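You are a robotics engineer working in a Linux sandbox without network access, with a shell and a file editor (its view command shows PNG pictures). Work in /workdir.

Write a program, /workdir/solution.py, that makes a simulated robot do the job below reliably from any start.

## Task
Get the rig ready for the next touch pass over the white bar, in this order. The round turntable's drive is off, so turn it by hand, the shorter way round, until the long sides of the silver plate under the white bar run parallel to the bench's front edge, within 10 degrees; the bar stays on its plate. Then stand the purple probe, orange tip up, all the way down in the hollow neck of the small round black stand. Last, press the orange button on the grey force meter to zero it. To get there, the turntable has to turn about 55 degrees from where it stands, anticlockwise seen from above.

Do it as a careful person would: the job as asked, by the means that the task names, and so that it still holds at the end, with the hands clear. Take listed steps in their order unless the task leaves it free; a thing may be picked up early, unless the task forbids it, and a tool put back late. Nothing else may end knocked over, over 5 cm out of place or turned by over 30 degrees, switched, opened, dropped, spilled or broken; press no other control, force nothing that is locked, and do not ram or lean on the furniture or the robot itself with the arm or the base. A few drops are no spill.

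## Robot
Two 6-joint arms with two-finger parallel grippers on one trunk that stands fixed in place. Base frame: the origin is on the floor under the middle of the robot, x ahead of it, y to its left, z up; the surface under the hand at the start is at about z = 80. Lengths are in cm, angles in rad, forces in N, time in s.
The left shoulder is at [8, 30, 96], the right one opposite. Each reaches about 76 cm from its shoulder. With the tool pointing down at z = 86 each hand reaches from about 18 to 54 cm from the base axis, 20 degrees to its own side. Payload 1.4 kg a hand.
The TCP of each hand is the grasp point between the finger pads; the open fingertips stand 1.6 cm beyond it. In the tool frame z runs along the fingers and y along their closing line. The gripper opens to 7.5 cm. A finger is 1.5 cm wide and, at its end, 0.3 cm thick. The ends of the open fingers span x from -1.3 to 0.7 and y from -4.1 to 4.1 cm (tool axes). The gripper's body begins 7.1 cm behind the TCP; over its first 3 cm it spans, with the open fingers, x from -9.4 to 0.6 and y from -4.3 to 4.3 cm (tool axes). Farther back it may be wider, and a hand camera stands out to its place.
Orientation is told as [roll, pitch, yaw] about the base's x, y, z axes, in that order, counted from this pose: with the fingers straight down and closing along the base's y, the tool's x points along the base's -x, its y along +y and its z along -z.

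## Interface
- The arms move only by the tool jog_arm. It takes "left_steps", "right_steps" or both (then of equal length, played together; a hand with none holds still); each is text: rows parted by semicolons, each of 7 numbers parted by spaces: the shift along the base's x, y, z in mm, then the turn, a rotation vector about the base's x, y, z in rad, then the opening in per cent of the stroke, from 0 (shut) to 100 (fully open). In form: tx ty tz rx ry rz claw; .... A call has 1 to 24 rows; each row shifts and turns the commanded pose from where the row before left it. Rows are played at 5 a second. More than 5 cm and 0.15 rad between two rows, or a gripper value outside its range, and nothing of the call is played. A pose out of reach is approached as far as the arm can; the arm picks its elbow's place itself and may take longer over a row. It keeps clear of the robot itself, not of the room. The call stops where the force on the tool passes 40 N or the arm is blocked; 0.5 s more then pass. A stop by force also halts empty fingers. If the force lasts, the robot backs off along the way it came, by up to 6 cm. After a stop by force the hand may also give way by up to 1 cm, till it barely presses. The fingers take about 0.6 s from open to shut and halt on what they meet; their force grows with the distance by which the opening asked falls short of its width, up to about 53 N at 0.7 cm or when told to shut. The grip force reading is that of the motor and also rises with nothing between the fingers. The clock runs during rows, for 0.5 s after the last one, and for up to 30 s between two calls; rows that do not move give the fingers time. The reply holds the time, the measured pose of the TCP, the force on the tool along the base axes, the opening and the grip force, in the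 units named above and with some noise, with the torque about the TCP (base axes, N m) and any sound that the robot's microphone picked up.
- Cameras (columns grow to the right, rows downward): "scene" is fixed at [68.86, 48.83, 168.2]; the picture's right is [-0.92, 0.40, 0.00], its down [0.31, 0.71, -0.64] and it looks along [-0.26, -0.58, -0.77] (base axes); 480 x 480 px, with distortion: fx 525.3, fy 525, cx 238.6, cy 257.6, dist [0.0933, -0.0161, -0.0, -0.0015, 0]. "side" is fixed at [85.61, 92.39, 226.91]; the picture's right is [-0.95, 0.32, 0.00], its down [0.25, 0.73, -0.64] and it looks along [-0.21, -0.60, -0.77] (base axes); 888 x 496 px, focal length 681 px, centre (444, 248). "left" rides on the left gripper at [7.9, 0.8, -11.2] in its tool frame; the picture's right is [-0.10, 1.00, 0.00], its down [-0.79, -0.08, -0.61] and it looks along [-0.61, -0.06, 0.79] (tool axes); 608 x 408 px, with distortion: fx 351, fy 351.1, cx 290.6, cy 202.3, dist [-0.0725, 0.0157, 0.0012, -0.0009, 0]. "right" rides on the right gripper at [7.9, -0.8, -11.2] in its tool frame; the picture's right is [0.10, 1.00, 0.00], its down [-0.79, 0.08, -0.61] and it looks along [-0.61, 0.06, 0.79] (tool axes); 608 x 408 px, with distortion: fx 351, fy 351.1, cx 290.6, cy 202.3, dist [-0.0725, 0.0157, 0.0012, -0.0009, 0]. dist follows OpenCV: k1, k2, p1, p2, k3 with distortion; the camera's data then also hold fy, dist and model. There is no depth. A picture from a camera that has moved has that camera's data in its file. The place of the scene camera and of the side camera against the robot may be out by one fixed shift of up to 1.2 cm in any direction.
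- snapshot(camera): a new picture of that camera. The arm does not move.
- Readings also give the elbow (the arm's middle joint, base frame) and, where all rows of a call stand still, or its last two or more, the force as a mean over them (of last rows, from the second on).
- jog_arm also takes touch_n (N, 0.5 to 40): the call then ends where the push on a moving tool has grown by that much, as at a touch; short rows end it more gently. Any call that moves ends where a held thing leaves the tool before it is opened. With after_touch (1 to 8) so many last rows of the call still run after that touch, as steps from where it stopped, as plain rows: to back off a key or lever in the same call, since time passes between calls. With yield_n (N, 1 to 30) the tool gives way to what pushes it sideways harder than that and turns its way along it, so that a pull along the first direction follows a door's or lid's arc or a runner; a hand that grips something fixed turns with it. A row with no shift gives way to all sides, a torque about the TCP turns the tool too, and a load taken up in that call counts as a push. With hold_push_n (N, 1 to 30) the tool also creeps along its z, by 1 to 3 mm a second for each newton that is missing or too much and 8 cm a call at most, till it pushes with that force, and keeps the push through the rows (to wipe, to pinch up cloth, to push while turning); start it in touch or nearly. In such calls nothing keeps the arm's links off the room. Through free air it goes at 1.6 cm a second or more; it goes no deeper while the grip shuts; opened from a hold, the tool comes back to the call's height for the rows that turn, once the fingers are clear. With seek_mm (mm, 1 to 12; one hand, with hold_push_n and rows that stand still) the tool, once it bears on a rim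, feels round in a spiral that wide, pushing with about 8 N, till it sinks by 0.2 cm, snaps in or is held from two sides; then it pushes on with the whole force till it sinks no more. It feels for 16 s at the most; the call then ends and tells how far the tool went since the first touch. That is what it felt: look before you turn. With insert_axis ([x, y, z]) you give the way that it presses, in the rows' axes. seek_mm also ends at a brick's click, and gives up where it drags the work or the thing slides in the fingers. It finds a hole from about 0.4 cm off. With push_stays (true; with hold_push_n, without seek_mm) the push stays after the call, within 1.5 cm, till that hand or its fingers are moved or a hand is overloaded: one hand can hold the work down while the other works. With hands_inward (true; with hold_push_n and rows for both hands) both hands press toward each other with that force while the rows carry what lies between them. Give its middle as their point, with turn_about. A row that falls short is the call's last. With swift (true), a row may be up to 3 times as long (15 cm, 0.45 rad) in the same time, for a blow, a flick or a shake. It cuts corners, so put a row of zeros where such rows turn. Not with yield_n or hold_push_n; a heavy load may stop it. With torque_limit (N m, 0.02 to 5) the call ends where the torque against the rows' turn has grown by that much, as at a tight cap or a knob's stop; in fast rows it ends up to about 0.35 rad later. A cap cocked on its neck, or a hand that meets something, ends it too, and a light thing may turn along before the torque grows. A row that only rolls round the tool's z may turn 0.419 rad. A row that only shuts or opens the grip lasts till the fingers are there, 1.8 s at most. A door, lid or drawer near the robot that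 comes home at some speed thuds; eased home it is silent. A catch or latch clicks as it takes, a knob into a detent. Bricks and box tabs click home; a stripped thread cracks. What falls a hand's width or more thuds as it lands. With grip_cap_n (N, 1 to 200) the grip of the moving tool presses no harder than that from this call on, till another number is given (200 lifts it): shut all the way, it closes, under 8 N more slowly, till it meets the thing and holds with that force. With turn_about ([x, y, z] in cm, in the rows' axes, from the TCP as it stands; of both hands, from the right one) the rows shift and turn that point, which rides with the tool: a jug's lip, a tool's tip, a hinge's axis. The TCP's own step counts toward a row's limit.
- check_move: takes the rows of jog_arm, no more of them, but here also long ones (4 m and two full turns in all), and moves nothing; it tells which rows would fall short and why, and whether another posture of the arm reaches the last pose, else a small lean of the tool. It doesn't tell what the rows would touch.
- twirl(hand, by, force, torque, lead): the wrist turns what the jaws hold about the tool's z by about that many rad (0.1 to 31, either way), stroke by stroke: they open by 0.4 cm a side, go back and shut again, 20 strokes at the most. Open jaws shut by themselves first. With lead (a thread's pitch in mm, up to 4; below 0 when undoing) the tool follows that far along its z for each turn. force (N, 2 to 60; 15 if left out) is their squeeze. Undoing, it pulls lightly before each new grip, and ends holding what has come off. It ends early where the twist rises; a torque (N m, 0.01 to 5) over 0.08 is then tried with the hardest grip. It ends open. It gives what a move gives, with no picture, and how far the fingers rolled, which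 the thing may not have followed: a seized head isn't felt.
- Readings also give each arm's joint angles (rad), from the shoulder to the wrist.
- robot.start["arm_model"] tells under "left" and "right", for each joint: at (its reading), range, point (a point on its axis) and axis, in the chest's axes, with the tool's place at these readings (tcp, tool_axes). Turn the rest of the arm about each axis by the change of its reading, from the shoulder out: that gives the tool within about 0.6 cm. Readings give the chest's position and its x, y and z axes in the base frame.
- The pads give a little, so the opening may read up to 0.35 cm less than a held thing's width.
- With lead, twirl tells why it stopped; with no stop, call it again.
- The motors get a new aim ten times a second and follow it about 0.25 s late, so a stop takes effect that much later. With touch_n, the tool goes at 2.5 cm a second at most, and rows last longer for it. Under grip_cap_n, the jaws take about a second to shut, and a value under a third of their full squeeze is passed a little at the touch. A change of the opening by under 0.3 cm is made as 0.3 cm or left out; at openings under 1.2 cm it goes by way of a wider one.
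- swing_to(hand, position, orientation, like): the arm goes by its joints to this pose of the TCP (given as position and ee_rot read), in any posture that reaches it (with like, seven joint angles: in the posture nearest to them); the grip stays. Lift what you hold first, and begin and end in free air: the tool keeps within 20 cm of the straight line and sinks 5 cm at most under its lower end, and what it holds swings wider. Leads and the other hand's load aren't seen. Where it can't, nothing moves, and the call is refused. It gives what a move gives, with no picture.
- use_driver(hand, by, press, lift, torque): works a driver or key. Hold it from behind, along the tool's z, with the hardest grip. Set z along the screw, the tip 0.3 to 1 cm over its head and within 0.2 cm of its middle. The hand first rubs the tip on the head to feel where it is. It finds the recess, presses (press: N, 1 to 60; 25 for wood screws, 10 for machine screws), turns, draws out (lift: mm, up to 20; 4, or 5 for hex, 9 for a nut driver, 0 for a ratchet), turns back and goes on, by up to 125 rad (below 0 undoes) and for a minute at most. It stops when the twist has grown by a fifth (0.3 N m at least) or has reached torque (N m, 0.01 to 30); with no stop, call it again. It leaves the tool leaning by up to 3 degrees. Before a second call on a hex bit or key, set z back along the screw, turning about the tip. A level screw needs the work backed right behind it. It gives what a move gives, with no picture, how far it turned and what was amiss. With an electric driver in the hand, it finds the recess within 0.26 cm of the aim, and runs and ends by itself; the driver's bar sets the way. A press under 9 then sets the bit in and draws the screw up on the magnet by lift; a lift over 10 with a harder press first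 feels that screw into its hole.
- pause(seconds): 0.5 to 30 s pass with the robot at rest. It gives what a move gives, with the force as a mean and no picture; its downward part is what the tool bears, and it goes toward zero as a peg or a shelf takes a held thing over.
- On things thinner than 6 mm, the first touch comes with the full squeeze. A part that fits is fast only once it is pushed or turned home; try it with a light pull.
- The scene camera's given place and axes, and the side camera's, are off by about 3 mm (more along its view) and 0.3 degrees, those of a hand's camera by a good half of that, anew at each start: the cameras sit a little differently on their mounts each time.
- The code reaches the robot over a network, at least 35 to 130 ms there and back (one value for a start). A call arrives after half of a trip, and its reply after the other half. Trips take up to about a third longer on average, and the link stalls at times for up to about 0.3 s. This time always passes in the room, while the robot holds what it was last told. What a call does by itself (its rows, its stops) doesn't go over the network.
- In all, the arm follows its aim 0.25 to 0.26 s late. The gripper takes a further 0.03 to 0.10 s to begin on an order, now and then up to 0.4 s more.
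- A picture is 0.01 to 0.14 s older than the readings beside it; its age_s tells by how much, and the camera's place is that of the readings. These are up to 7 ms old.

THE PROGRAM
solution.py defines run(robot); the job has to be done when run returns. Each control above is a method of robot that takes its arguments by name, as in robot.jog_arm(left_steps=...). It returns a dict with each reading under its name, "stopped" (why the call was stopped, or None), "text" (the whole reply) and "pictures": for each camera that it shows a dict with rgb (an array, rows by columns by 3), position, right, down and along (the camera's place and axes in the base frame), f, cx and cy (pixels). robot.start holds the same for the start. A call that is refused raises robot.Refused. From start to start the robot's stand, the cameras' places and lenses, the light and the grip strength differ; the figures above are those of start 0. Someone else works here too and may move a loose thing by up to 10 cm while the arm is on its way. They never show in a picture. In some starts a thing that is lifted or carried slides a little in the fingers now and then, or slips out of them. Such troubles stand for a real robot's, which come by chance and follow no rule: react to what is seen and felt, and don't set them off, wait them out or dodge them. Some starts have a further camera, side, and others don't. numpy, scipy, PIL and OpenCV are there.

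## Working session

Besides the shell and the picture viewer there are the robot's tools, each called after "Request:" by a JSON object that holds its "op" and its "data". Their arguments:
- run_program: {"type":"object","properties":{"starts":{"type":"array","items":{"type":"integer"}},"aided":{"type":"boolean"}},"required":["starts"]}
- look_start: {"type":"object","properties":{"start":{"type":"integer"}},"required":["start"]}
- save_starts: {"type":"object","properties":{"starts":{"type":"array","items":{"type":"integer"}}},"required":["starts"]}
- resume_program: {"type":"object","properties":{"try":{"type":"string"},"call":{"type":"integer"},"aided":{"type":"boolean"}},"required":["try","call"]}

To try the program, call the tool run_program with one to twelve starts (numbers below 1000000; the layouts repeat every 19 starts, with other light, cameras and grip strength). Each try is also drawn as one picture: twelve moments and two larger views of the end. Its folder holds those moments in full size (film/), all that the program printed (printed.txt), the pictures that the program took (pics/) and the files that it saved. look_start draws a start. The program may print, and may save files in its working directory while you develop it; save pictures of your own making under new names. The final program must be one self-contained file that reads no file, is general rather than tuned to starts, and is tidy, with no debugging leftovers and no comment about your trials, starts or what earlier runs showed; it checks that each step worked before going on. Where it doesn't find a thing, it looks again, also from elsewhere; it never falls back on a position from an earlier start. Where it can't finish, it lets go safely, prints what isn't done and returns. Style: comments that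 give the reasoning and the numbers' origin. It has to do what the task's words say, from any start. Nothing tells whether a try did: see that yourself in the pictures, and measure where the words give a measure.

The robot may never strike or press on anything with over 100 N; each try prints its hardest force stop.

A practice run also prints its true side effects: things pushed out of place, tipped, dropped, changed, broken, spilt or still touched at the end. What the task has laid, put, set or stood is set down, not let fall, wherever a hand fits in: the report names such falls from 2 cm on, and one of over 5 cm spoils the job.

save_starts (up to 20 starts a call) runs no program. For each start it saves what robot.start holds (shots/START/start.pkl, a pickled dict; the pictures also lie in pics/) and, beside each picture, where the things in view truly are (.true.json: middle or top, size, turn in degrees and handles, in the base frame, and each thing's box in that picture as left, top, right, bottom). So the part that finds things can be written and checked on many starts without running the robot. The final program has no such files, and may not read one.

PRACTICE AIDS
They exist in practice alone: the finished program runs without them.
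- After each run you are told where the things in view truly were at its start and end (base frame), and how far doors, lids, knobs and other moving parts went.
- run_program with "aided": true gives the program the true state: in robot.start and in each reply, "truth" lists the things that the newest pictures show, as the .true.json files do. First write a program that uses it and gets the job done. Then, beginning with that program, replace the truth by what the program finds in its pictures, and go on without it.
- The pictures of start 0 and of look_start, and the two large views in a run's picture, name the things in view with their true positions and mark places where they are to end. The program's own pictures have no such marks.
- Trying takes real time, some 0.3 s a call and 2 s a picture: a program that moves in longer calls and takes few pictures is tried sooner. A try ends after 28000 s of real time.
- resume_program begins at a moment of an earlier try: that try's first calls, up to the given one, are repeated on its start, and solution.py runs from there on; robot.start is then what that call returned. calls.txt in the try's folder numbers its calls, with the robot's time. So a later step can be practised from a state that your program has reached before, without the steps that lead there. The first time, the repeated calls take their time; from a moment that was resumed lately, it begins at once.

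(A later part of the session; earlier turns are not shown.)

```bash
cd /workdir; cat src/p7_turn* src/p8_probe* src/p9_run* src/harness.py src/mk.sh
```

```text
# ---------------------------------------------------------------- step 1: the turntable
# Posts and wires stand right under the disc, so the rim is not pinched. Shut fingers
# drag the bare half of the disc instead, and never come near the plate or the bar.

TOLD_TURN = rad(55)
DRAG_RADIUS = 8.0  # 2.4 cm inside the rim
BARE_HALF = rad(55)  # so far round from the bare half's middle, the plate's corners are 3 cm away
FOLLOWS = 0.8  # the share of the fingertip's way, as the arm reads it, that the disc goes along


def plate_heading(table):
    return heading(table.axes[:, 0])


def turn_left(room):
    """What the disc still has to turn, the shorter way round."""
    return wrap(room.front - plate_heading(room.table), np.pi)


def locate_table(room):
    spots = [np.array([75, y, DISC_TOP + 2]) for y in (0, 20, -20)]  # across the back of the bench
    return room.locate("turntable", find_table, spots, 36)


def front_heading(room):
    """The middle one of three estimates, so that none can mislead alone.

    They are the turn that the task names, the edge as seen (a leg of the bench
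    can pass for it) and the base's y axis, since the robot faces the bench.
    """
    told = plate_heading(room.table) + TOLD_TURN
    estimates = np.array([told, room.fixed_look(find_front_edge) or told, np.pi / 2])
    return np.median(estimates % np.pi)


def measure_table(room):
    """Look at the plate anew; returns how far it is from parallel."""
    room.table = room.fixed_look(lambda view: find_turned_table(view, room.table)) or locate_table(room)
    return abs(turn_left(room))


def turn_table(room):
    room.table = locate_table(room)
    room.stand = room.fixed_look(find_stand)  # if in view, to keep the arm off it
    room.front = front_heading(room)
    # Of the 10 degrees allowed, 2 are kept for the measuring; the first strokes aim closer still.
    for enough in rad([4, 5, 6, 7, 8, 8]):
        drag_disc(room)
        if measure_table(room) < enough:
            return
    raise Failed(f"the plate is still {np.degrees(abs(turn_left(room))):.0f} degrees off")


def on_disc(table, axes, phase, height=0):
    """The hand's pose with its fingertip over the drag circle, at that heading from the middle."""
    return placed(axes, FINGERTIP, table.at + DRAG_RADIUS * toward(phase) + height * Z)


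def over_disc(table, axes, phase):
    """Where a stroke is approached from: drawn back as well as up, which needs no more reach."""
    return shifted(on_disc(table, axes, phase, 6), -3 * unit(flat(axes[:, 2])))


def plan_drag(room, tables, angle):
    """The arm, its axes and the phase at which to touch the disc; `tables` has the disc as each arm sees it."""
    options = []
    starts = heading(room.table.axes[:, 1]) + span(BARE_HALF - rad(14), rad(5))
    way = angle / FOLLOWS + np.copysign(rad(4), angle)  # the touch itself loses up to 4 degrees
    for arm, start, lean in itertools.product(room.arms, starts, rad(np.arange(45, 81, 5))):
        table, phases = tables.get(arm, room.table), start + np.linspace(0, way, 3)
        axes = tool_axes(heading(table.at + DRAG_RADIUS * toward(phases[1]) - arm.base), lean)
        eases = [arm.ease(*(on_disc(table, axes, phase, height) for height in (-1, 3))) for phase in phases]
        # A stroke across the arm's line is the surest: pressing then can't turn the disc.
        skew = abs(wrap(phases[1] - heading(arm.base - table.at)))
        if min(eases[:2]) > 0.02:  # a stroke that reaches half way is still of use
            options.append((min(*eases, 0.15) - 0.15 * skew - 0.1 * lean, arm, table, axes, start))
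    for _, arm, table, axes, start in sorted(options, key=lambda option: -option[0]):
        if room.clearance(arm, arm.joints(on_disc(table, axes, start, 2)), 0, ("fingertips", "bench", "other")) > 0.5:
            return arm, axes, start
    raise Failed("the turntable is out of reach")


def see_disc(room, arm):
    """The disc where this hand sees it; its turn is known better from the fixed camera."""
    for distance in (32, 38):
        if room.face(arm, room.table.at + 2 * Z, distance):
            seen = room.hand_look(arm, lambda view: find_table_near(view, room.table))
            if seen is not None:
                return Pose(seen.at, room.table.axes)
    return room.table


def drag_disc(room):
    """One touch of the disc: drag it as near to parallel as that touch allows."""
    tables = {}
    # A look corrects the arm's reach by up to 4 cm, after which the other arm may be the better one.
    while True:
        arm, axes, start = plan_drag(room, tables, turn_left(room))
        if arm in tables:
            break
        tables[arm] = see_disc(room, arm)
    table = tables[arm]
    room.travel(arm, over_disc(table, axes, start))
    arm.grip(0)
    arm.settle(on_disc(table, axes, start, 3), 0.6, 2)
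    # So far out the arm gives 1.2 N a cm; the disc needs 2 N, and at 4 cm the arm counts as blocked.
    touching = arm.lower(on_disc(table, axes, start), 2.2, 3.0, 0.6)
    level = arm.pose.at[2]
    for _ in range(8 if touching else 0):
        angle = np.clip(turn_left(room), -rad(30), rad(30))
        tip = arm.fingertip - table.at
        if (abs(angle) < rad(2) or arm.ease(on_disc(table, axes, heading(tip) + angle)) < 0.01
                or abs(wrap(heading(tip) - heading(room.table.axes[:, 1]))) > BARE_HALF
                or abs(length(flat(tip)) - DRAG_RADIUS) > 1.6 or arm.pose.at[2] < level - 1.2):
            break
        played = arm.glide(lambda s: on_disc(table, axes, heading(tip) + s * angle), 0.6)
        # The hand's own camera sees the disc edge-on here, so without a fixed one the turn is reckoned.
        turned = FOLLOWS * wrap(heading(arm.fingertip - table.at) - heading(tip))
        room.table = (room.fixed_look(lambda view: find_turned_table(view, room.table))
                      or Pose(room.table.at, about(2, turned) @ room.table.axes))
        if not played:
            break
    arm.rise(2)
    arm.shift(5 * Z - 4 * unit(flat(axes[:, 2])))


# ---------------------------------------------------------------- step 2: the probe
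# The probe is taken from its tip's side with the fingers leaning some 35 degrees.
# With the probe upright the camera then looks along it from above, so one picture
# holds both the butt and the stand's mouth. It goes in tilted, like a peg into a
# tight hole, and is set upright once its butt is inside.

OPENING = 4.0  # 1.2 cm of room on either side of the probe
# Drawn back by these (tool axes), the hand sees all of what it is about to touch.
HOVER, CLOSE = np.array([2.5, 0, -10.5]), np.array([0.8, 0, -3.4])
EASY = 0.04  # rad that a plan leaves to every joint's limit
Grasp = namedtuple("Grasp", "arm held lay")  # lay: where to put it down for a better grip, or None
Entry = namedtuple("Entry", "worth bearing tilt lookout")


def bench_spots(room):
    """Places on the free strip of the bench in front of the instruments, the middle ones first."""
    return [flat(room.table.at) + np.array([-34, y, BENCH]) for y in (11, -11, 0, 22, -22, 36, -36)]


def lays(room):
    """Poses in which the probe could be laid down, well away from the stand."""
    spots = [spot for spot in bench_spots(room)[:5] if length(flat(spot - room.stand.at)) > 14]
    return [Pose(spot + PROBE_RADIUS * Z - PROBE_LENGTH / 2 * along, axes_along(along, -Z))
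            for spot in spots for along in toward(rad(np.arange(0, 360, 30)))]


def held_pose(lean, sense=1, grip=GRIP_POINT):
    """The probe in the tool frame when it and the fingertips both rest on the bench."""
    along = sense * np.array([np.cos(lean), 0, -np.sin(lean)])
    down = np.array([np.sin(lean), 0, np.cos(lean)])
    return Pose(FINGERTIP - PROBE_RADIUS * down - grip * along, axes_along(along, down))


def grip_pose(held, probe):
    """The hand's pose that takes a lying probe so; like that of a held one, its x points down."""
    return hand_for(held, Pose(probe.at, axes_along(probe.axes[:, 2], -Z)))


def at_mouth(stand, held, bearing, tilt=0, ahead=0, height=0):
    """The hand's pose with the probe's top leaning toward the bearing; the butt's place counts from the mouth."""
    butt = stand.at + (STAND_TOP + height) * Z + ahead * toward(bearing)
    return hand_for(held, Pose(butt, about(2, bearing) @ about(1, tilt)))


def backed(pose, by):
    return shifted(pose, pose.axes @ by)


def pick_ease(room, arm, held, probe):
    """How comfortably the arm reaches a lying probe with that grip; below 0 it can't."""
    pose = grip_pose(held, probe)
    ease = arm.ease(pose, backed(pose, HOVER), shifted(pose, 8 * Z))
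    if ease > 0 and room.clearance(arm, arm.joints(pose), OPENING, ("bench", "other")) < 0:
        return -0.01
    return ease


def plan_entry(room, arm, held, aside=7.5):
    """The best way into the neck: with much tilt, easy to reach and near the arm's present posture.

    It starts at a lookout so many cm aside; from 7.5 cm on, the whole stand shows beside the fingers.
    """
    options, now = [], arm.joints(arm.pose)
    for bearing in rad(np.arange(-180, 180, 10)):
        seated = at_mouth(room.stand, held, bearing, height=-WELL_DEPTH)
        upright = arm.ease(seated, shifted(seated, 7 * Z))
        for tilt, side in itertools.product(rad([30, 22, 14, 0]), (1, -1)) if upright > 0 else ():
            lookout = shifted(at_mouth(room.stand, held, bearing, tilt, 3 * np.sin(tilt) - 4.5, 4),
                              aside * side * toward(bearing + np.pi / 2))
            ease = min(upright, arm.ease(lookout, *(at_mouth(room.stand, held, bearing, tilt, 0, z) for z in (0, 3))))
            # Ease comes first up to 0.1 rad, because close to its limits the arm moves by jerks.
            worth = 2 * min(ease, 0.1) + 0.2 * ease + 0.3 * tilt - 0.01 * length(arm.joints(lookout) - now)
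            if ease > EASY / 2:
                options.append((Entry(worth, bearing, tilt, lookout), seated))
    for entry, seated in sorted(options, key=lambda option: -option[0].worth):
        if all(room.clearance(arm, arm.joints(pose), 1.6, ("bench", "stand", "other")) > 1
               for pose in (seated, entry.lookout)):
            return entry
    return None


def plan_grasp(room, probe):
    """A grip that goes straight on to the stand, else one that lays the probe better first."""
    grips = []
    for arm, lean in itertools.product(room.arms, (28, 35, 42)):
        entry = plan_entry(room, arm, held_pose(rad(lean)))
        if entry is not None:
            grips.append((entry.worth - 0.004 * abs(lean - 35), Grasp(arm, held_pose(rad(lean)), None)))
    if not grips:
        raise Failed("the stand is out of reach")

    def direct(pose):
        eases = [pick_ease(room, grasp.arm, grasp.held, pose) for _, grasp in grips]
        return [(worth + min(ease, 0.15), grasp) for (worth, grasp), ease in zip(grips, eases) if ease > EASY]

    options = direct(probe)
    targets = [] if options else [(lay, max(gain for gain, _ in direct(lay))) for lay in lays(room) if direct(lay)]
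    for arm, lean, sense, grip in itertools.product(room.arms, (5, 20, 35, 50), (1, -1), (GRIP_POINT, 4.0)):
        held = held_pose(rad(lean), sense, grip)
        ease = pick_ease(room, arm, held, probe) if targets else 0
        for lay, gain in targets if ease > EASY else ():
            both = min(ease, pick_ease(room, arm, held, lay))
            if both > EASY:
                # Easy now and easy afterward, gripped near the middle and carried a short way.
                worth = min(both, 0.25) + gain + 0.05 * grip - 0.003 * length(lay.at - probe.at)
                options.append((worth, Grasp(arm, held, lay)))
    if not options:
        raise Failed("the probe is out of reach")
    return max(options, key=lambda option: option[0])[1]


def pick_up(room):
    """Takes the probe; returns the grasp that holds it."""
    probe = None
    for _ in range(6):
        probe = probe or room.locate("probe", find_lying_probe, bench_spots(room), 28, LYING)
        arm, held, _ = grasp = plan_grasp(room, probe)
        room.travel(arm, backed(grip_pose(held, probe), HOVER))
        arm.grip(OPENING)
        before, probe = probe, room.hand_look(arm, find_lying_probe, LYING)
        # Someone may have moved it meanwhile; the cameras themselves differ by up to 3 cm.
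        if probe is None or length(probe.at - before.at) > 3.5 or probe.axes[:, 2] @ before.axes[:, 2] < 0.96:
            continue
        arm.settle(backed(grip_pose(held, probe), CLOSE), 0.5, 2)
        before, probe = probe, room.hand_look(arm, find_lying_probe, LYING)
        if probe is not None and length(probe.at - before.at) < 2:
            arm.settle(shifted(grip_pose(held, probe), 1.5 * Z), 0.3, 3)
            arm.lower(grip_pose(held, probe), 0.5, 0.4, 0.5)
            arm.relax(0.5)
            arm.grip(0)
            if 1.1 < arm.width < 1.9:  # the probe is 1.5 cm thick
                arm.held = held
                arm.rise(4)
                return grasp
            arm.grip(OPENING)
        arm.rise(8)
        probe = None
    raise Failed("the probe could not be gripped")


def lay_down(room, arm, lay=None):
    """Set the held probe down on the bench, by default where that is easiest, and let go."""
    def comfort(lay):
        pose = hand_for(arm.held, lay)
        return min(arm.ease(pose, shifted(pose, 8 * Z)), 0.3) - 0.1 * lay.axes[0, 2]  # best with its tip to the robot

    goal = hand_for(arm.held, lay or max(lays(room), key=comfort))
    room.travel(arm, shifted(goal, 7 * Z))
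    arm.settle(shifted(goal, 3 * Z), 0.6, 2)
    arm.lower(goal, 0.7, 3, 0.5)
    arm.relax(0.5)
    arm.held = None
    arm.grip(OPENING)
    arm.rise(8)


def approach_stand(room, arm):
    """Bring the probe beside the stand and see it from there. Returns the way in, or None."""
    room.hand_view(arm)  # for how the probe really sits
    for aside in (7.5, 7.5, 10, 10, 12.5):
        entry = plan_entry(room, arm, arm.held, aside)
        # With under 4.5 cm standing out of the fingers, it would have to drop into the neck.
        if entry is None or length(arm.held.at - FINGERTIP) < 4.5:
            return None
        room.travel(arm, entry.lookout)
        seen = room.hand_look(arm, find_stand)
        # Where someone has moved the stand, the plan is made anew.
        still = seen is not None and length(flat(seen.at - room.stand.at)) < 3.5
        room.stand = seen or room.locate("stand", find_stand, bench_spots(room), 28)
        if still:
            return entry
    raise Failed("the holding hand does not see the stand")


def depth(room, arm):
    """How far the held probe's butt is below the stand's mouth."""
    return room.stand.at[2] + STAND_TOP - arm.probe.at[2]


def enter(room, arm, entry, aside):
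    """Work the butt into the mouth, aiming so many cm beside its middle. Tells whether it sank.

    The neck is only 0.2 cm wider than the probe all round, about what the arm
    scatters by. Leaning, the butt's low edge enters like a wedge from twice as far off.
    """
    def pose(tilt, ahead, low_edge):
        middle = at_mouth(room.stand, arm.held, entry.bearing, tilt, ahead, low_edge + PROBE_RADIUS * np.sin(tilt))
        return shifted(middle, aside * toward(entry.bearing + np.pi / 2))

    # Just beyond the mouth, the butt leaves most of it in view; that look is twice as exact as the last.
    tilt = entry.tilt
    beyond = pose(tilt, 0.4 + 3.4 * np.sin(tilt), 2.5)
    if arm.ease(beyond) > EASY / 2:
        arm.settle(beyond, 0.4, 3)
        room.stand = find_mouth(room.hand_view(arm), room.stand) or room.stand
    # Of the way back, the play in the gears keeps 0.25 cm; the rest puts the low edge in the mouth's middle.
    back = -0.25 - 1.2 * np.sin(tilt)
    arm.settle(pose(tilt, back, 2.5), 0.6, 2)
    arm.lower(pose(tilt, back, -0.3), 1.2, 1.2, 0.45)
    if length(flat(arm.miss(pose(tilt, back, 0)))) > 0.9:  # beside the neck, going on would shove the stand
        return False
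    # Forward till its flank lies on the far rim, then upright, pressing down all the while.
    arm.glide(lambda s: pose(tilt, back + (0.9 * np.sin(tilt) - back) * s, -0.2 * s), 0.25)
    strain = flat(arm.excess)  # left in the arm, it would drag the stand along
    arm.glide(lambda s: shifted(pose(tilt * (1 - s), -0.3 * s, -0.8 * s), -s * strain), 0.5)
    arm.excess = arm.excess - strain
    return depth(room, arm) > 0.6


def seat(room, arm, bearing):
    """Lower the entered probe to the floor of the neck. Tells whether it got there."""
    # The light stand gives way by some millimetres, so it is now where the butt is.
    room.stand = shifted(room.stand, flat(arm.probe.at - room.stand.at))
    arm.line(at_mouth(room.stand, arm.held, bearing, height=-depth(room, arm) - 0.5))
    # Beside the neck it would have sunk too. Where the neck can't be made out round it, sinking
    # twice in one place will do, because the stand has been seen in that place in between.
    again = room.sunk_at is not None and length(flat(room.sunk_at - arm.probe.at)) < 1
    room.sunk_at = arm.probe.at
    if not again and find_neck(room.hand_view(arm), room.stand) is None:
        return False
    # Straight down from here: the hidden butt's place is a guess now, and steering by it would drag the stand.
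    arm.lower(shifted(arm.pose, (depth(room, arm) - WELL_DEPTH) * Z), 1.0, 1.5, 0.7)
    return depth(room, arm) > WELL_DEPTH - 1.5  # stuck higher up, it would fall too far or topple


def release(room, arm, bearing):
    """Open, and back away from the standing probe."""
    arm.relax(0.7)
    arm.held, room.probe_stands = None, True
    arm.grip(OPENING + 0.5)
    arm.shift(-5.5 * toward(bearing) + 1.5 * Z)
    arm.rise(3)


def probe_is_home(room, arm):
    """Whether some camera shows it seated: the hand's, a fixed one, or the hand's from farther back."""
    def seated(view):
        return find_seated_probe(view, room.stand)

    return bool(seated(room.hand_view(arm)) or room.fixed_look(seated)
                or room.face(arm, room.stand.at + 7 * Z, 32) and seated(room.hand_view(arm)))


def stand_probe(room):
    trouble = "the probe would not go into the stand"
    for _ in range(8):
        room.stand = room.locate("stand", find_stand, bench_spots(room), 28)
        entry = None
        try:
            arm, _, lay = pick_up(room)
            for aside in () if lay else (0, 0, 0.25, -0.25, 0, 0.45, -0.45):
                entry = approach_stand(room, arm)
                if entry is None:
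                    break
                if enter(room, arm, entry, aside) and seat(room, arm, entry.bearing):
                    release(room, arm, entry.bearing)
                    break
                arm.rise(depth(room, arm) + 4)
            if arm.held is not None:
                lay_down(room, arm, lay)
                continue
        except Slipped as slip:
            trouble = str(slip)
            if entry is None:
                continue
            release(room, arm, entry.bearing)  # lost near the neck, it may have dropped in
        if probe_is_home(room, arm):
            return
        room.probe_stands = False
    raise Failed(trouble)


# ---------------------------------------------------------------- step 3: the meter

def plan_press(room, button):
    """The arm and the steepest axes that reach the button, the hand clear of the standing probe."""
    options = []
    for arm, lean, skew in itertools.product(room.arms, rad(np.arange(35, 66, 5)), span(rad(31), rad(15))):
        axes = tool_axes(heading(button.at - arm.base) + skew, lean)
        pose = placed(axes, FINGERTIP, button.at)
        ease = arm.ease(shifted(pose, -2 * Z), shifted(pose, 7 * Z), backed(pose, HOVER))
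        if ease > 0.01 and room.clearance(arm, arm.joints(shifted(pose, 5 * Z)), 0, ("bench", "other")) > 1.5:
            options.append((min(ease, 0.35) - 0.5 * lean - 0.1 * abs(skew), arm, axes))
    if not options:
        raise Failed("the orange button is out of reach")
    return max(options, key=lambda option: option[0])[1:]


def zero_meter(room):
    spots = [flat(room.table.at) + np.array([-14, y, BUTTON_TOP]) for y in (-30, -42, -20, 30)]  # beside the turntable
    for _ in range(4):
        button = room.locate("orange button", find_button, spots, 26, TINY)
        button = shifted(button, (BUTTON_TOP - button.at[2]) * Z)  # so small a thing's distance is uncertain
        arm, axes = plan_press(room, button)
        room.travel(arm, backed(placed(axes, FINGERTIP, button.at), HOVER))
        arm.grip(0)
        # Its neighbours are 4.4 cm away: press only what the hand has seen from close by.
        button = find_button_near(room.hand_view(arm), button)
        if button is None:
            continue
        arm.settle(backed(placed(axes, FINGERTIP, button.at), CLOSE), 0.5, 2)
        button = find_button_near(room.hand_view(arm), button)
        clicks = room.link.clicks
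        if button is not None:
            goal = placed(axes, FINGERTIP, button.at)
            arm.settle(shifted(goal, 1.5 * Z), 0.25, 3)
            arm.lower(goal, 1.8, 2.5, 0.5)  # 1.8 cm behind is about 6 N, twice what the button's spring takes
        arm.rise(7)
        if room.link.clicks > clicks:
            return
    raise Failed("the orange button did not click")


# ---------------------------------------------------------------- the job

def confirm(room):
    """The later steps passed close by the work of the earlier ones, so look at it once more."""
    for arm in room.arms:
        room.park(arm)
    if measure_table(room) > rad(10):
        raise Failed("the plate is no longer parallel to the front edge")
    if not probe_is_home(room, min(room.arms, key=lambda arm: length(room.stand.at - arm.base))):
        raise Failed("the probe is no longer seen in its stand")


STEPS = [("turn the turntable", turn_table), ("stand the probe", stand_probe),
         ("zero the meter", zero_meter), ("confirm that all still holds", confirm)]


def run(robot):
    room = Room(robot)
    for index, (_, step) in enumerate(STEPS):
        try:
            step(room)
        except Exception as reason:  # whatever it is, the hands still have to let go and draw back
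            # The steps have to come in order, so the later ones stay undone too.
            print(f"Not done: {', '.join(name for name, _ in STEPS[index:])} ({reason}).")
            break
    else:
        print("Done: plate parallel to the front edge, probe in its stand, meter zeroed.")
    for arm in room.arms:
        try:
            if arm.held is not None:
                lay_down(room, arm)
            room.park(arm)
        except (Failed, robot.Refused) as reason:
            print(f"The {arm.name} hand could not be drawn back ({reason}).")


# ======== DEV HARNESS ========
import pickle as _pk, time as _tm, traceback as _tb, sys as _sys
np.set_printoptions(precision=2, suppress=True, linewidth=200)
_LOG = open('log.txt', 'w'); _S = dict(n=0, truth=None, fits=[], room=None, t=0)
def _say(*a): print(*a, file=_LOG, flush=True)
def _tr(where):
    t = {x['name']: x for x in (_S['truth'] or [])}; o = ''
    if 'turntable' in t and 'drag' in where: o += ' ang %.1f' % t['turntable']['now']
    if 'drag' not in where and 'zero' not in where:
        if 'touch probe' in t and 'rubber tip' in t:
            c = np.array(t['touch probe']['centre']); d = unit(np.array(t['rubber tip']['centre']) - c); o += ' butt %s tilt %s dir %.0f' % (c - 6.4 * d, t['touch probe']['tilt'], np.degrees(heading(d)))
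        if 'probe stand' in t: o += ' st %s' % t['probe stand']['centre'][:2]
    if 'tare button' in t and t['tare button']['now'] > .01: o += ' BTN %.2f' % t['tare button']['now']
    return o
_note = Link.note
def _note2(self, reading): self.reading = reading; _S['truth'] = reading.get('truth'); _note(self, reading)
Link.note = _note2
_jog = Link.jog
def _jog2(self, hand, rows):
    r = _jog(self, hand, rows); d = self.reading; _S['n'] += 1
    tot = np.sum([[float(v) for v in x.split()] for x in rows], 0)
    st = [f.name for f in _tb.extract_stack()[:-1] if f.name not in ('play', 'glide', 'line', 'shift', '_jog2', '<genexpr>', 'swing')][-2:]
    arm = _S['room'].arms[hand == 'right']
    t = {x['name']: x for x in (_S['truth'] or [])}
    if ('enter' in st or 'seat' in st) and arm.held is not None and all(k in t for k in ('touch probe', 'rubber tip', 'probe stand')):
        F = about(2, heading(arm.pose.axes[:, 2])); c = np.array(t['touch probe']['centre']); b = c - 6.4 * unit(np.array(t['rubber tip']['centre']) - c)
        _say('%3d t%.0f %s %-12s cmd%s est%s true%s tilt %s%s' % (_S['n'], d['t'], hand[0], '.'.join(st), tot[:3] / 10 @ F, (compose(arm.pose, arm.held).at - _S['room'].stand.at - STAND_TOP * Z) @ F, (b - np.r_[t['probe stand']['centre'][:2], 85.5]) @ F, t['touch probe']['tilt'], ' STOP ' + r if r else ''))
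        return r
    _say('%3d t%.0f %s %-20s n%-2d d%s -> %s w%.1f%s%s%s' % (_S['n'], d['t'], hand[0], '.'.join(st), len(rows), tot[:3] / 10, arm.pose.at, d[hand + '_width'], _tr('.'.join(st)), ' HEARD ' + str(d['heard']) if 'heard' in d else '', ' STOP ' + r if r else ''))
    return r
Link.jog = _jog2
_picture = Link.picture
def _picture2(self, camera):
    new = camera not in self.pictures; p = _picture(self, camera); _S['n'] += new
    if 'tag' not in p:
        p['tag'] = '%03d_%s' % (_S['n'], camera); _pk.dump(dict(pic=p, cam=camera, read={k: x for k, x in self.reading.items() if k not in ('pictures', 'text')}), open('s%s.pkl' % p['tag'], 'wb'))
    return p
Link.picture = _picture2
_vinit = View.__init__
def _vinit2(self, picture, camera, on_hand): _vinit(self, picture, camera, on_hand); self.tag = picture.get('tag')
View.__init__ = _vinit2
_rinit = Room.__init__
def _rinit2(self, robot): _S['room'] = self; _rinit(self, robot)
Room.__init__ = _rinit2
_learn = Arm.learn
def _learn2(self, thing, level):
    r = _learn(self, thing, level); _say('    learn %s off %s -> %s' % (self.name[0], np.degrees(self.offsets[3:]).round(1), r.at)); return r
Arm.learn = _learn2
_fit = View.fit
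def _fit2(self, shape, guess, slack, reach):
    m = _fit(self, shape, guess, slack, reach); _S['fits'].append((shape.__name__, m)); return m
View.fit = _fit2
_ALL = []
def _wrap(name):
    f = globals()[name]
    def g(view, *a):
        _S['fits'] = []; t = _tm.time(); r = f(view, *a); last = _S['fits'][-1][0] if _S['fits'] else None
        fits = sorted([x for x in _S['fits'] if x[0] == last], key=lambda x: -x[1].hits); other = max([x[1] for x in _S['fits'] if x[0] != last], key=lambda m: m.hits, default=None)
        d = r if not isinstance(r, Pose) else '%s z%s x%.1f' % (r.at, r.axes[:, 2], np.degrees(heading(r.axes[:, 0])))
        _say('    %s %s: %s [%s]%s %.1fs' % (name, view.tag, d, ' '.join('%d/%d' % (m.hits, m.seen) for _, m in fits[:2]), ' stand %s %d/%d' % (other.pose.at, other.hits, other.seen) if other else '', _tm.time() - t))
        _ALL.append(dict(name=name, tag=view.tag, cam=(view.eye, view.axes), args=[tuple(x) for x in a], clear=np.packbits(view.clear), ok=r is not None, best=(fits[0][0], tuple(fits[0][1].pose), fits[0][1][1:]) if fits else None)); _pk.dump(_ALL, open('fits.pkl', 'wb'))
        return r
    globals()[name] = g
for _n in [n for n in list(globals()) if n.startswith('find_')]: _wrap(_n)
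#!/bin/bash
# mk.sh [dev|extra files]: builds solution.py; with arguments those files are appended (development only)
cd /workdir/src; cat p[0-9]*.py "$@" > ../solution.py; python -m py_compile ../solution.py && rm -rf ../__pycache__ && wc -l ../solution.py
```

View /workdir/runs/041_start1009/film.png

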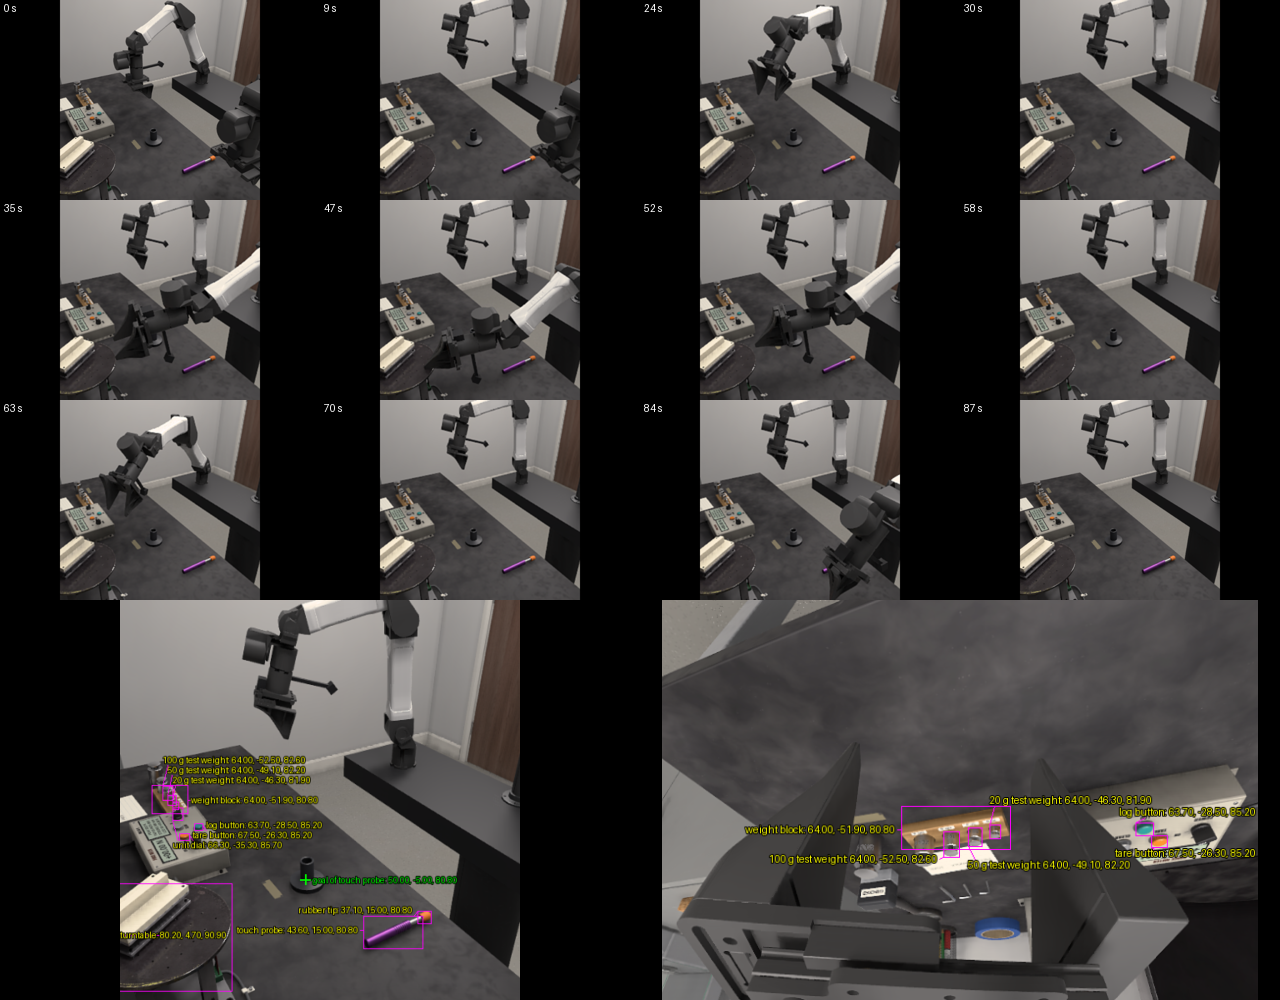

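```bash
cd /workdir; src/mk.sh harness.py; cat src/p1_base.py; sed -n 1,178p src/p4_find.py
```

```text
1546 ../solution.py
"""Ready the touch rig: turn the turntable, stand the probe, zero the meter.

Things are found by fitting their outlines to a picture. The fixed cameras give
the rough places; the hand that does the work then looks for itself, because its
readings are some degrees off but its camera and its fingers err together.
Lengths are in cm and angles in rad, in the robot's base frame.
"""
import itertools
from collections import namedtuple

import cv2
import numpy as np
from scipy.ndimage import map_coordinates, maximum_filter
from scipy.spatial.transform import Rotation

X, Y, Z = np.eye(3)
rad = np.radians
Pose = namedtuple("Pose", "at axes")


class Failed(Exception):
    """A step that cannot be finished; the text says why."""


# ---------------------------------------------------------------- geometry

def length(v):
    return np.linalg.norm(v, axis=-1)


def unit(v):
    return v / (length(v)[..., None] + 1e-12)


def flat(v):
    return v * (X + Y)


def turn(vector):
    return Rotation.from_rotvec(vector).as_matrix()


def about(axis, angle):
    """The rotation about one of the base's axes, given by its index."""
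    c, s = np.cos(angle), np.sin(angle)
    i, j = (axis + 1) % 3, (axis + 2) % 3
    matrix = np.eye(3)
    matrix[i, i], matrix[i, j], matrix[j, i], matrix[j, j] = c, -s, s, c
    return matrix


def turn_between(a, b):
    """The rotation vector that takes axes a to axes b."""
    return Rotation.from_matrix(b @ a.T).as_rotvec()


def heading(v):
    return np.arctan2(v[..., 1], v[..., 0])


def toward(angle):
    return np.stack([np.cos(angle), np.sin(angle), np.zeros_like(angle)], -1)


def wrap(angle, period=2 * np.pi):
    return (angle + period / 2) % period - period / 2


def axes_along(z, x):
    """Axes with the given z, and their x as near to the given one as may be."""
    y = unit(np.cross(z, x))
    return np.column_stack([np.cross(y, unit(z)), y, unit(z)])


def shifted(pose, by):
    return Pose(pose.at + by, pose.axes)


def compose(frame, pose):
    """A pose given in a frame, told in that frame's parent."""
    return Pose(frame.at + frame.axes @ pose.at, frame.axes @ pose.axes)


def relative(frame, pose):
    """A pose told in a frame's own axes."""
    return Pose((pose.at - frame.at) @ frame.axes, frame.axes.T @ pose.axes)


def hand_for(held, thing):
    """The pose of a hand that has what it holds at the given pose."""
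    axes = thing.axes @ held.axes.T
    return Pose(thing.at - axes @ held.at, axes)


def grid(*ticks):
    return np.stack(np.meshgrid(*ticks, indexing="ij"), -1).astype(float)


def span(half, step):
    return np.arange(-int(half / step), int(half / step) + 1) * step


# ---------------------------------------------------------------- finding things
# Each finder gives a pose, or None where too little of the outline is there.

HAND_SLACK = [1.5, 1.5, 1.5, rad(4), rad(4), rad(4)]  # a hand camera is 2 to 6 degrees off
FIXED_SLACK = [1.5, 1.5, 0.5, rad(0.3), rad(0.3), rad(10)]  # a fixed one only 0.3 degrees


def best_fit(view, shape, guesses, reach, share, slack=None, in_view=0.6):
    """The best of the fitted guesses, if that share of its edges in view is found.

    Where less than `in_view` of the outline shows, the share is taken of that much.
    """
    slack = slack or (HAND_SLACK if view.on_hand else FIXED_SLACK)
    matches = [view.fit(shape, guess, slack, reach) for guess in guesses]
    sound = [m for m in matches if m.hits >= share * max(m.seen, in_view * m.total)]
    return max(sound, key=lambda m: m.hits).pose if sound else None


def likely_poses(view, shape, places, axes, count, reach, enough):
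    """The few places of a grid where the shape fits best, as guesses to fit from."""
    scores = view.sweep(shape, places, axes, reach, enough)
    return [Pose(places[i], axes) for i in peaks(scores, count)]


def heights(view):
    """A hand camera's tilt error makes things seem up to 3 cm high or low."""
    return span(3, 1.5) if view.on_hand else np.zeros(1)


def find_table(view):
    guesses = []
    angles = np.arange(0, 2 * np.pi, rad(10))
    for height in DISC_TOP + heights(view):
        slabs = grid(np.arange(45, 100), np.arange(-45, 45), [height])[:, :, 0]
        # The bar's slab is white, so try only the bright places.
        grey = view.sample(slabs + SLAB_TOP * Z, GREY) * view.shows(slabs + SLAB_TOP * Z)
        bright = (maximum_filter(grey, 3) > grey.max() - 25) & (grey > 0)
        scores = np.zeros(bright.shape + angles.shape)
        for i, angle in enumerate(angles):
            axes = about(2, angle)
            middles = slabs[bright] + PLATE_SHIFT * axes[:, 1]
            scores[bright, i] = view.sweep(table_shape, middles, axes, 0.6, 25)
        guesses += [Pose(slabs[i, j] + PLATE_SHIFT * toward(angles[k] + np.pi / 2), about(2, angles[k]))
                    for i, j, k in peaks(scores, 6)]
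    return best_fit(view, table_shape, guesses, 1.0, 0.62)


def find_turned_table(view, table):
    """For a fixed camera, once the disc has been turned about its known middle."""
    places = table.at + grid(span(1.6, 0.8), span(1.6, 0.8), [0])[:, :, 0]
    axes = [about(2, heading(table.axes[:, 0]) + angle) for angle in span(rad(81), rad(5))]
    scores = np.stack([view.sweep(table_shape, places, a, 0.5, 25) for a in axes], -1)
    guesses = [Pose(places[i, j], axes[k]) for i, j, k in peaks(scores, 3)]
    return best_fit(view, table_shape, guesses, 0.8, 0.62)


def find_table_near(view, table):
    """For a hand camera: 10 degrees of error shift the table by 8 cm, but hardly turn it."""
    across = axes_along(table.at - view.eye, Z)
    places = table.at + grid(span(8, 0.5), span(8, 0.5), span(3, 1.5)) @ across.T
    return best_fit(view, table_shape, likely_poses(view, table_shape, places, table.axes, 5, 0.3, 25), 1.0, 0.62)


def find_front_edge(view):
    """The heading of the bench's front edge: a long line with lighter floor before it."""
    angles = np.pi / 2 + span(rad(25), rad(0.5))
    along, across = toward(angles)[:, None, None], toward(angles - np.pi / 2)[:, None, None]
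    points = (np.arange(18, 45, 0.4)[:, None] * X + BENCH * Z)[:, None] + span(55, 2)[:, None] * along
    step = view.sample(points - 0.5 * across, GREY) - view.sample(points + 0.5 * across, GREY)
    votes = np.sum(np.clip(step / 20, -1, 1) * view.shows(points), -1).max(1)
    return angles[np.argmax(votes)] if votes.max() > 15 else None  # 15 votes are 30 cm of edge


def find_stand(view):
    guesses = []
    for height in BENCH + heights(view):
        places = grid(np.arange(25, 75, 0.35), np.arange(-55, 55, 0.35), [height])[:, :, 0]
        # A hand is only asked about what lies within half a metre of it.
        tried = view.shows(places + STAND_TOP * Z) & (length(places - view.eye) < (50 if view.on_hand else np.inf))
        scores = np.zeros(tried.shape)
        scores[tried] = view.sweep(stand_shape, places[tried], np.eye(3), 0.22, 14)
        guesses += [Pose(places[i], np.eye(3)) for i in peaks(scores, 3 if view.on_hand else 6)]
    # From afar the outline has fewer points, and chance alone finds half of them.
    return best_fit(view, stand_shape, guesses, 0.5, 0.5 if view.on_hand else 0.68)


def find_mouth(view, stand):
    """The stand through the gap between the fingers, within 1 cm of where it was seen from aside."""
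    view.clear = cv2.erode(view.clear, np.ones((5, 5), np.uint8))  # keep off the fingers' own edges
    places = stand.at + grid(span(1.05, 0.1), span(1.05, 0.1), span(0.35, 0.3))
    guesses = likely_poses(view, mouth_shape, places, stand.axes, 3, 0.1, 14)
    return best_fit(view, mouth_shape, guesses, 0.2, 0.6, [0.5, 0.5, 0.3, rad(0.5), rad(0.5), rad(0.5)], 0.2)


def find_neck(view, stand):
    """The stand through the gap between the fingers, within 0.6 cm of where it should be."""
    places = stand.at + grid(span(0.65, 0.1), span(0.65, 0.1), span(0.65, 0.3))
    guesses = likely_poses(view, neck_shape, places, stand.axes, 2, 0.1, 14)
    # A stand that is a neck's width off still matches half of the points.
    return best_fit(view, neck_shape, guesses, 0.1, 0.65, [0.2, 0.2, 0.2, rad(0.5), rad(0.5), rad(0.5)])


def orange_patches(view):
    """Glare can wash orange out to a saturation of 0.3; tape and yellow parts have hues over 40."""
    return view.patches(8, 36, 0.28)


def find_lying_probe(view):
    """A purple patch and an orange one, a probe's length apart, give the guesses."""
    guesses = []
    for level in BENCH + PROBE_RADIUS + heights(view):
        tips = [view.at_height(patch.mean(0), level) for patch in orange_patches(view)]
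        for patch in view.patches(255, 325, 0.3)[:3]:
            body = view.at_height(patch, level).mean(0)
            for tip in tips:
                if 4 < length(tip - body) < 14:
                    along = unit(tip - body)
                    guesses.append(Pose(tip - along * (PROBE_LENGTH + TIP_START) / 2, axes_along(along, Z)))
    return best_fit(view, probe_shape, guesses, 0.8, 0.55)


def find_held_probe(view, hand, held):
    """Its pose in the tool frame; between flat pads it can only slide or swing in their plane."""
    slack = [1, 1, 1, 0.1, 0.1, 0.1]
    probe = best_fit(view, probe_shape, [compose(hand, held)], 0.3, 0.75, slack)
    if probe is None:
        grip = held.at + length(held.at) * held.axes[:, 2]
        slides = grid(span(1, 0.25), [0], span(3.5, 0.25))[:, 0] @ (hand.axes @ held.axes).T
        guesses = []
        for angle in span(rad(41), rad(5)):
            axes = about(1, angle) @ held.axes
            start = compose(hand, Pose(grip - length(held.at) * axes[:, 2], axes))
            # Seen end-on the outline shrinks to a ring, which any orange blob would fit.
            if abs(unit(view.eye - start.at) @ start.axes[:, 2]) < np.cos(rad(8)):
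                guesses += likely_poses(view, probe_shape, start.at + slides, start.axes, 1, 0.15, 20)
        probe = best_fit(view, probe_shape, guesses, 0.3, 0.55, slack)
    if probe is None:
        return None
    probe = relative(hand, probe)
    return Pose(probe.at, axes_along(probe.axes[:, 2], held.axes[:, 0]))


def find_seated_probe(view, stand):
    """The probe upright on the floor of the neck; the stand is sought within 3 cm of its last place."""
    places = stand.at + grid(span(3, 0.25), span(3, 0.25), [0])[:, :, 0]
    # The probe hides the mouth and part of the foot, so half of the outline will do.
    stand = best_fit(view, stand_shape, likely_poses(view, stand_shape, places, stand.axes, 3, 0.22, 14), 0.5, 0.45)
    if stand is None:
        return None
    places = stand.at + grid(span(0.3, 0.3), span(0.3, 0.3), np.arange(WELL_FLOOR, STAND_TOP, 0.3)) @ stand.axes.T
    guesses = likely_poses(view, seated_probe_shape, places, stand.axes, 2, 0.2, 20)
    probe = best_fit(view, seated_probe_shape, guesses, 0.4, 0.55, [0.3, 0.3, 1.5, rad(3), rad(3), rad(3)])
    return probe if probe and relative(stand, probe).at[2] < WELL_FLOOR + 1.0 else None


def find_button(view):
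    """Of the orange things, the button is the round one with a teal button 4.4 cm from it."""
    guesses = []
    marks = [view.at_height(patch.mean(0), BUTTON_TOP) for patch in view.patches(160, 200, 0.3)]
    for patch, height in itertools.product(orange_patches(view), BUTTON_TOP + heights(view)):
        spot = view.at_height(patch.mean(0), BUTTON_TOP)
        # Pens and the like have these colours too, so ask no farther than the arms reach.
        if length(flat(spot)) < 100 and any(2.5 < length(spot - mark) < 6.5 for mark in marks):
            middle = view.at_height(patch.mean(0), height - BUTTON_HEIGHT / 2)
            guesses.append(Pose(middle + BUTTON_HEIGHT / 2 * Z, np.eye(3)))
    return best_fit(view, button_shape, guesses, 0.4, 0.55)


def find_button_near(view, button):
    """Close up the teal button may be out of the picture; the size gives the distance."""
    guesses = []
    for patch in orange_patches(view):
        middle = view.eye + view.ray(patch.mean(0)) * length(button.at - view.eye)
        if length(middle - button.at) < 8:  # 10 degrees of error at the wrist
            guesses.append(Pose(middle + BUTTON_HEIGHT / 2 * Z, np.eye(3)))
    return best_fit(view, button_shape, guesses, 0.4, 0.7)
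```

Request:
{"op": "run_program", "data": {"starts": [1009], "aided": true}}

```text
start 1009: the program ran to its end; ended at 166 s after 113 calls; force stops 0; side effects: none; picture: runs/042_start1009/film.png
truly, at the start (base frame, cm): turntable middle [80.2, 4.7, 90.9], turned to 35.0 degrees (shut 0.0, open 90.0); touch probe middle [43.6, 15.0, 80.8], turned -90.0 degrees; probe stand well top [50.0, -5.0, 80.8], turned -90.0 degrees; tare button middle [67.5, -26.3, 85.2], slid to -0.0 (shut 0.0, open 0.4); rubber tip middle [37.1, 15.0, 80.8], turned -90.0 degrees; log button middle [63.7, -28.5, 85.2], slid to -0.0 (shut 0.0, open 0.4); plus jog button middle [64.2, 32.3, 85.6], slid to -0.0 (shut 0.0, open 0.4); minus jog button middle [64.2, 36.3, 85.6], slid to -0.0 (shut 0.0, open 0.4); sweep button middle [64.2, 40.7, 85.6], slid to -0.0 (shut 0.0, open 0.4); unit dial middle [66.3, -35.3, 85.7], turned to -40.0 degrees (shut -40.0, open 40.0); clear button middle [67.5, -30.7, 85.2], slid to -0.0 (shut 0.0, open 0.4); meter switch middle [66.3, -21.7, 85.7], turned to 60.0 degrees (shut 0.0, open 60.0); probe stand middle [50.0, -5.0, 82.7], turned -90.0 degrees; home button middle [64.2, 44.7, 85.6], slid to -0.0 (shut 0.0, open 0.4); stop knob middle [69.3, 29.9, 87.9], slid to 0.0 (shut 0.0, open 0.8); 20 g test weight middle [64.0, -46.3, 81.9], turned -90.0 degrees
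truly, at the end (base frame, cm): turntable middle [80.4, 5.0, 90.9], turned to 90.8 degrees (shut 0.0, open 90.0); touch probe middle [49.9, -4.9, 87.2], turned -169.0 degrees; probe stand well top [50.0, -5.0, 80.8], turned -90.0 degrees; tare button middle [67.5, -26.3, 85.2], slid to -0.0 (shut 0.0, open 0.4); home button middle [64.2, 44.7, 85.6], slid to -0.0 (shut 0.0, open 0.4); sweep button middle [64.2, 40.7, 85.6], slid to -0.0 (shut 0.0, open 0.4); go button middle [64.2, 48.7, 85.6], slid to -0.0 (shut 0.0, open 0.4); minus jog button middle [64.2, 36.3, 85.6], slid to -0.0 (shut 0.0, open 0.4); 20 g test weight middle [64.0, -46.3, 81.9], turned -90.0 degrees; 50 g test weight middle [64.0, -49.1, 82.2], turned -90.0 degrees; plus jog button middle [64.2, 32.3, 85.6], slid to -0.0 (shut 0.0, open 0.4); 100 g test weight middle [64.0, -52.5, 82.6], turned -90.0 degrees; unit dial middle [66.3, -35.3, 85.7], turned to -40.0 degrees (shut -40.0, open 40.0); log button middle [63.7, -28.5, 85.2], slid to -0.0 (shut 0.0, open 0.4); weight block middle [64.0, -51.9, 80.8], turned -90.0 degrees; 200 g test weight middle [64.0, -56.5, 83.1], turned -90.0 degrees
truly, parts that move: turntable turns from 0 (shut) to 90 (open) degrees: 35 at the start, 34 to 91.1 on the way, 90.8 at the end; tare button slides from 0 (shut) to 4 (open) mm: -0 at the start, -0 to 4 on the way, -0 at the end; log button slides from 0 (shut) to 4 (open) mm: -0 at the start, -0 to -0 on the way, -0 at the end; plus jog button slides from 0 (shut) to 4 (open) mm: -0 at the start, -0 to -0 on the way, -0 at the end; minus jog button slides from 0 (shut) to 4 (open) mm: -0 at the start, -0 to -0 on the way, -0 at the end; sweep button slides from 0 (shut) to 4 (open) mm: -0 at the start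, -0 to -0 on the way, -0 at the end; unit dial turns from -40 (shut) to 40 (open) degrees: -40 at the start, -40 to -40 on the way, -40 at the end; clear button slides from 0 (shut) to 4 (open) mm: -0 at the start, -0 to -0 on the way, -0 at the end
Done: plate parallel to the front edge, probe in its stand, meter zeroed.
```

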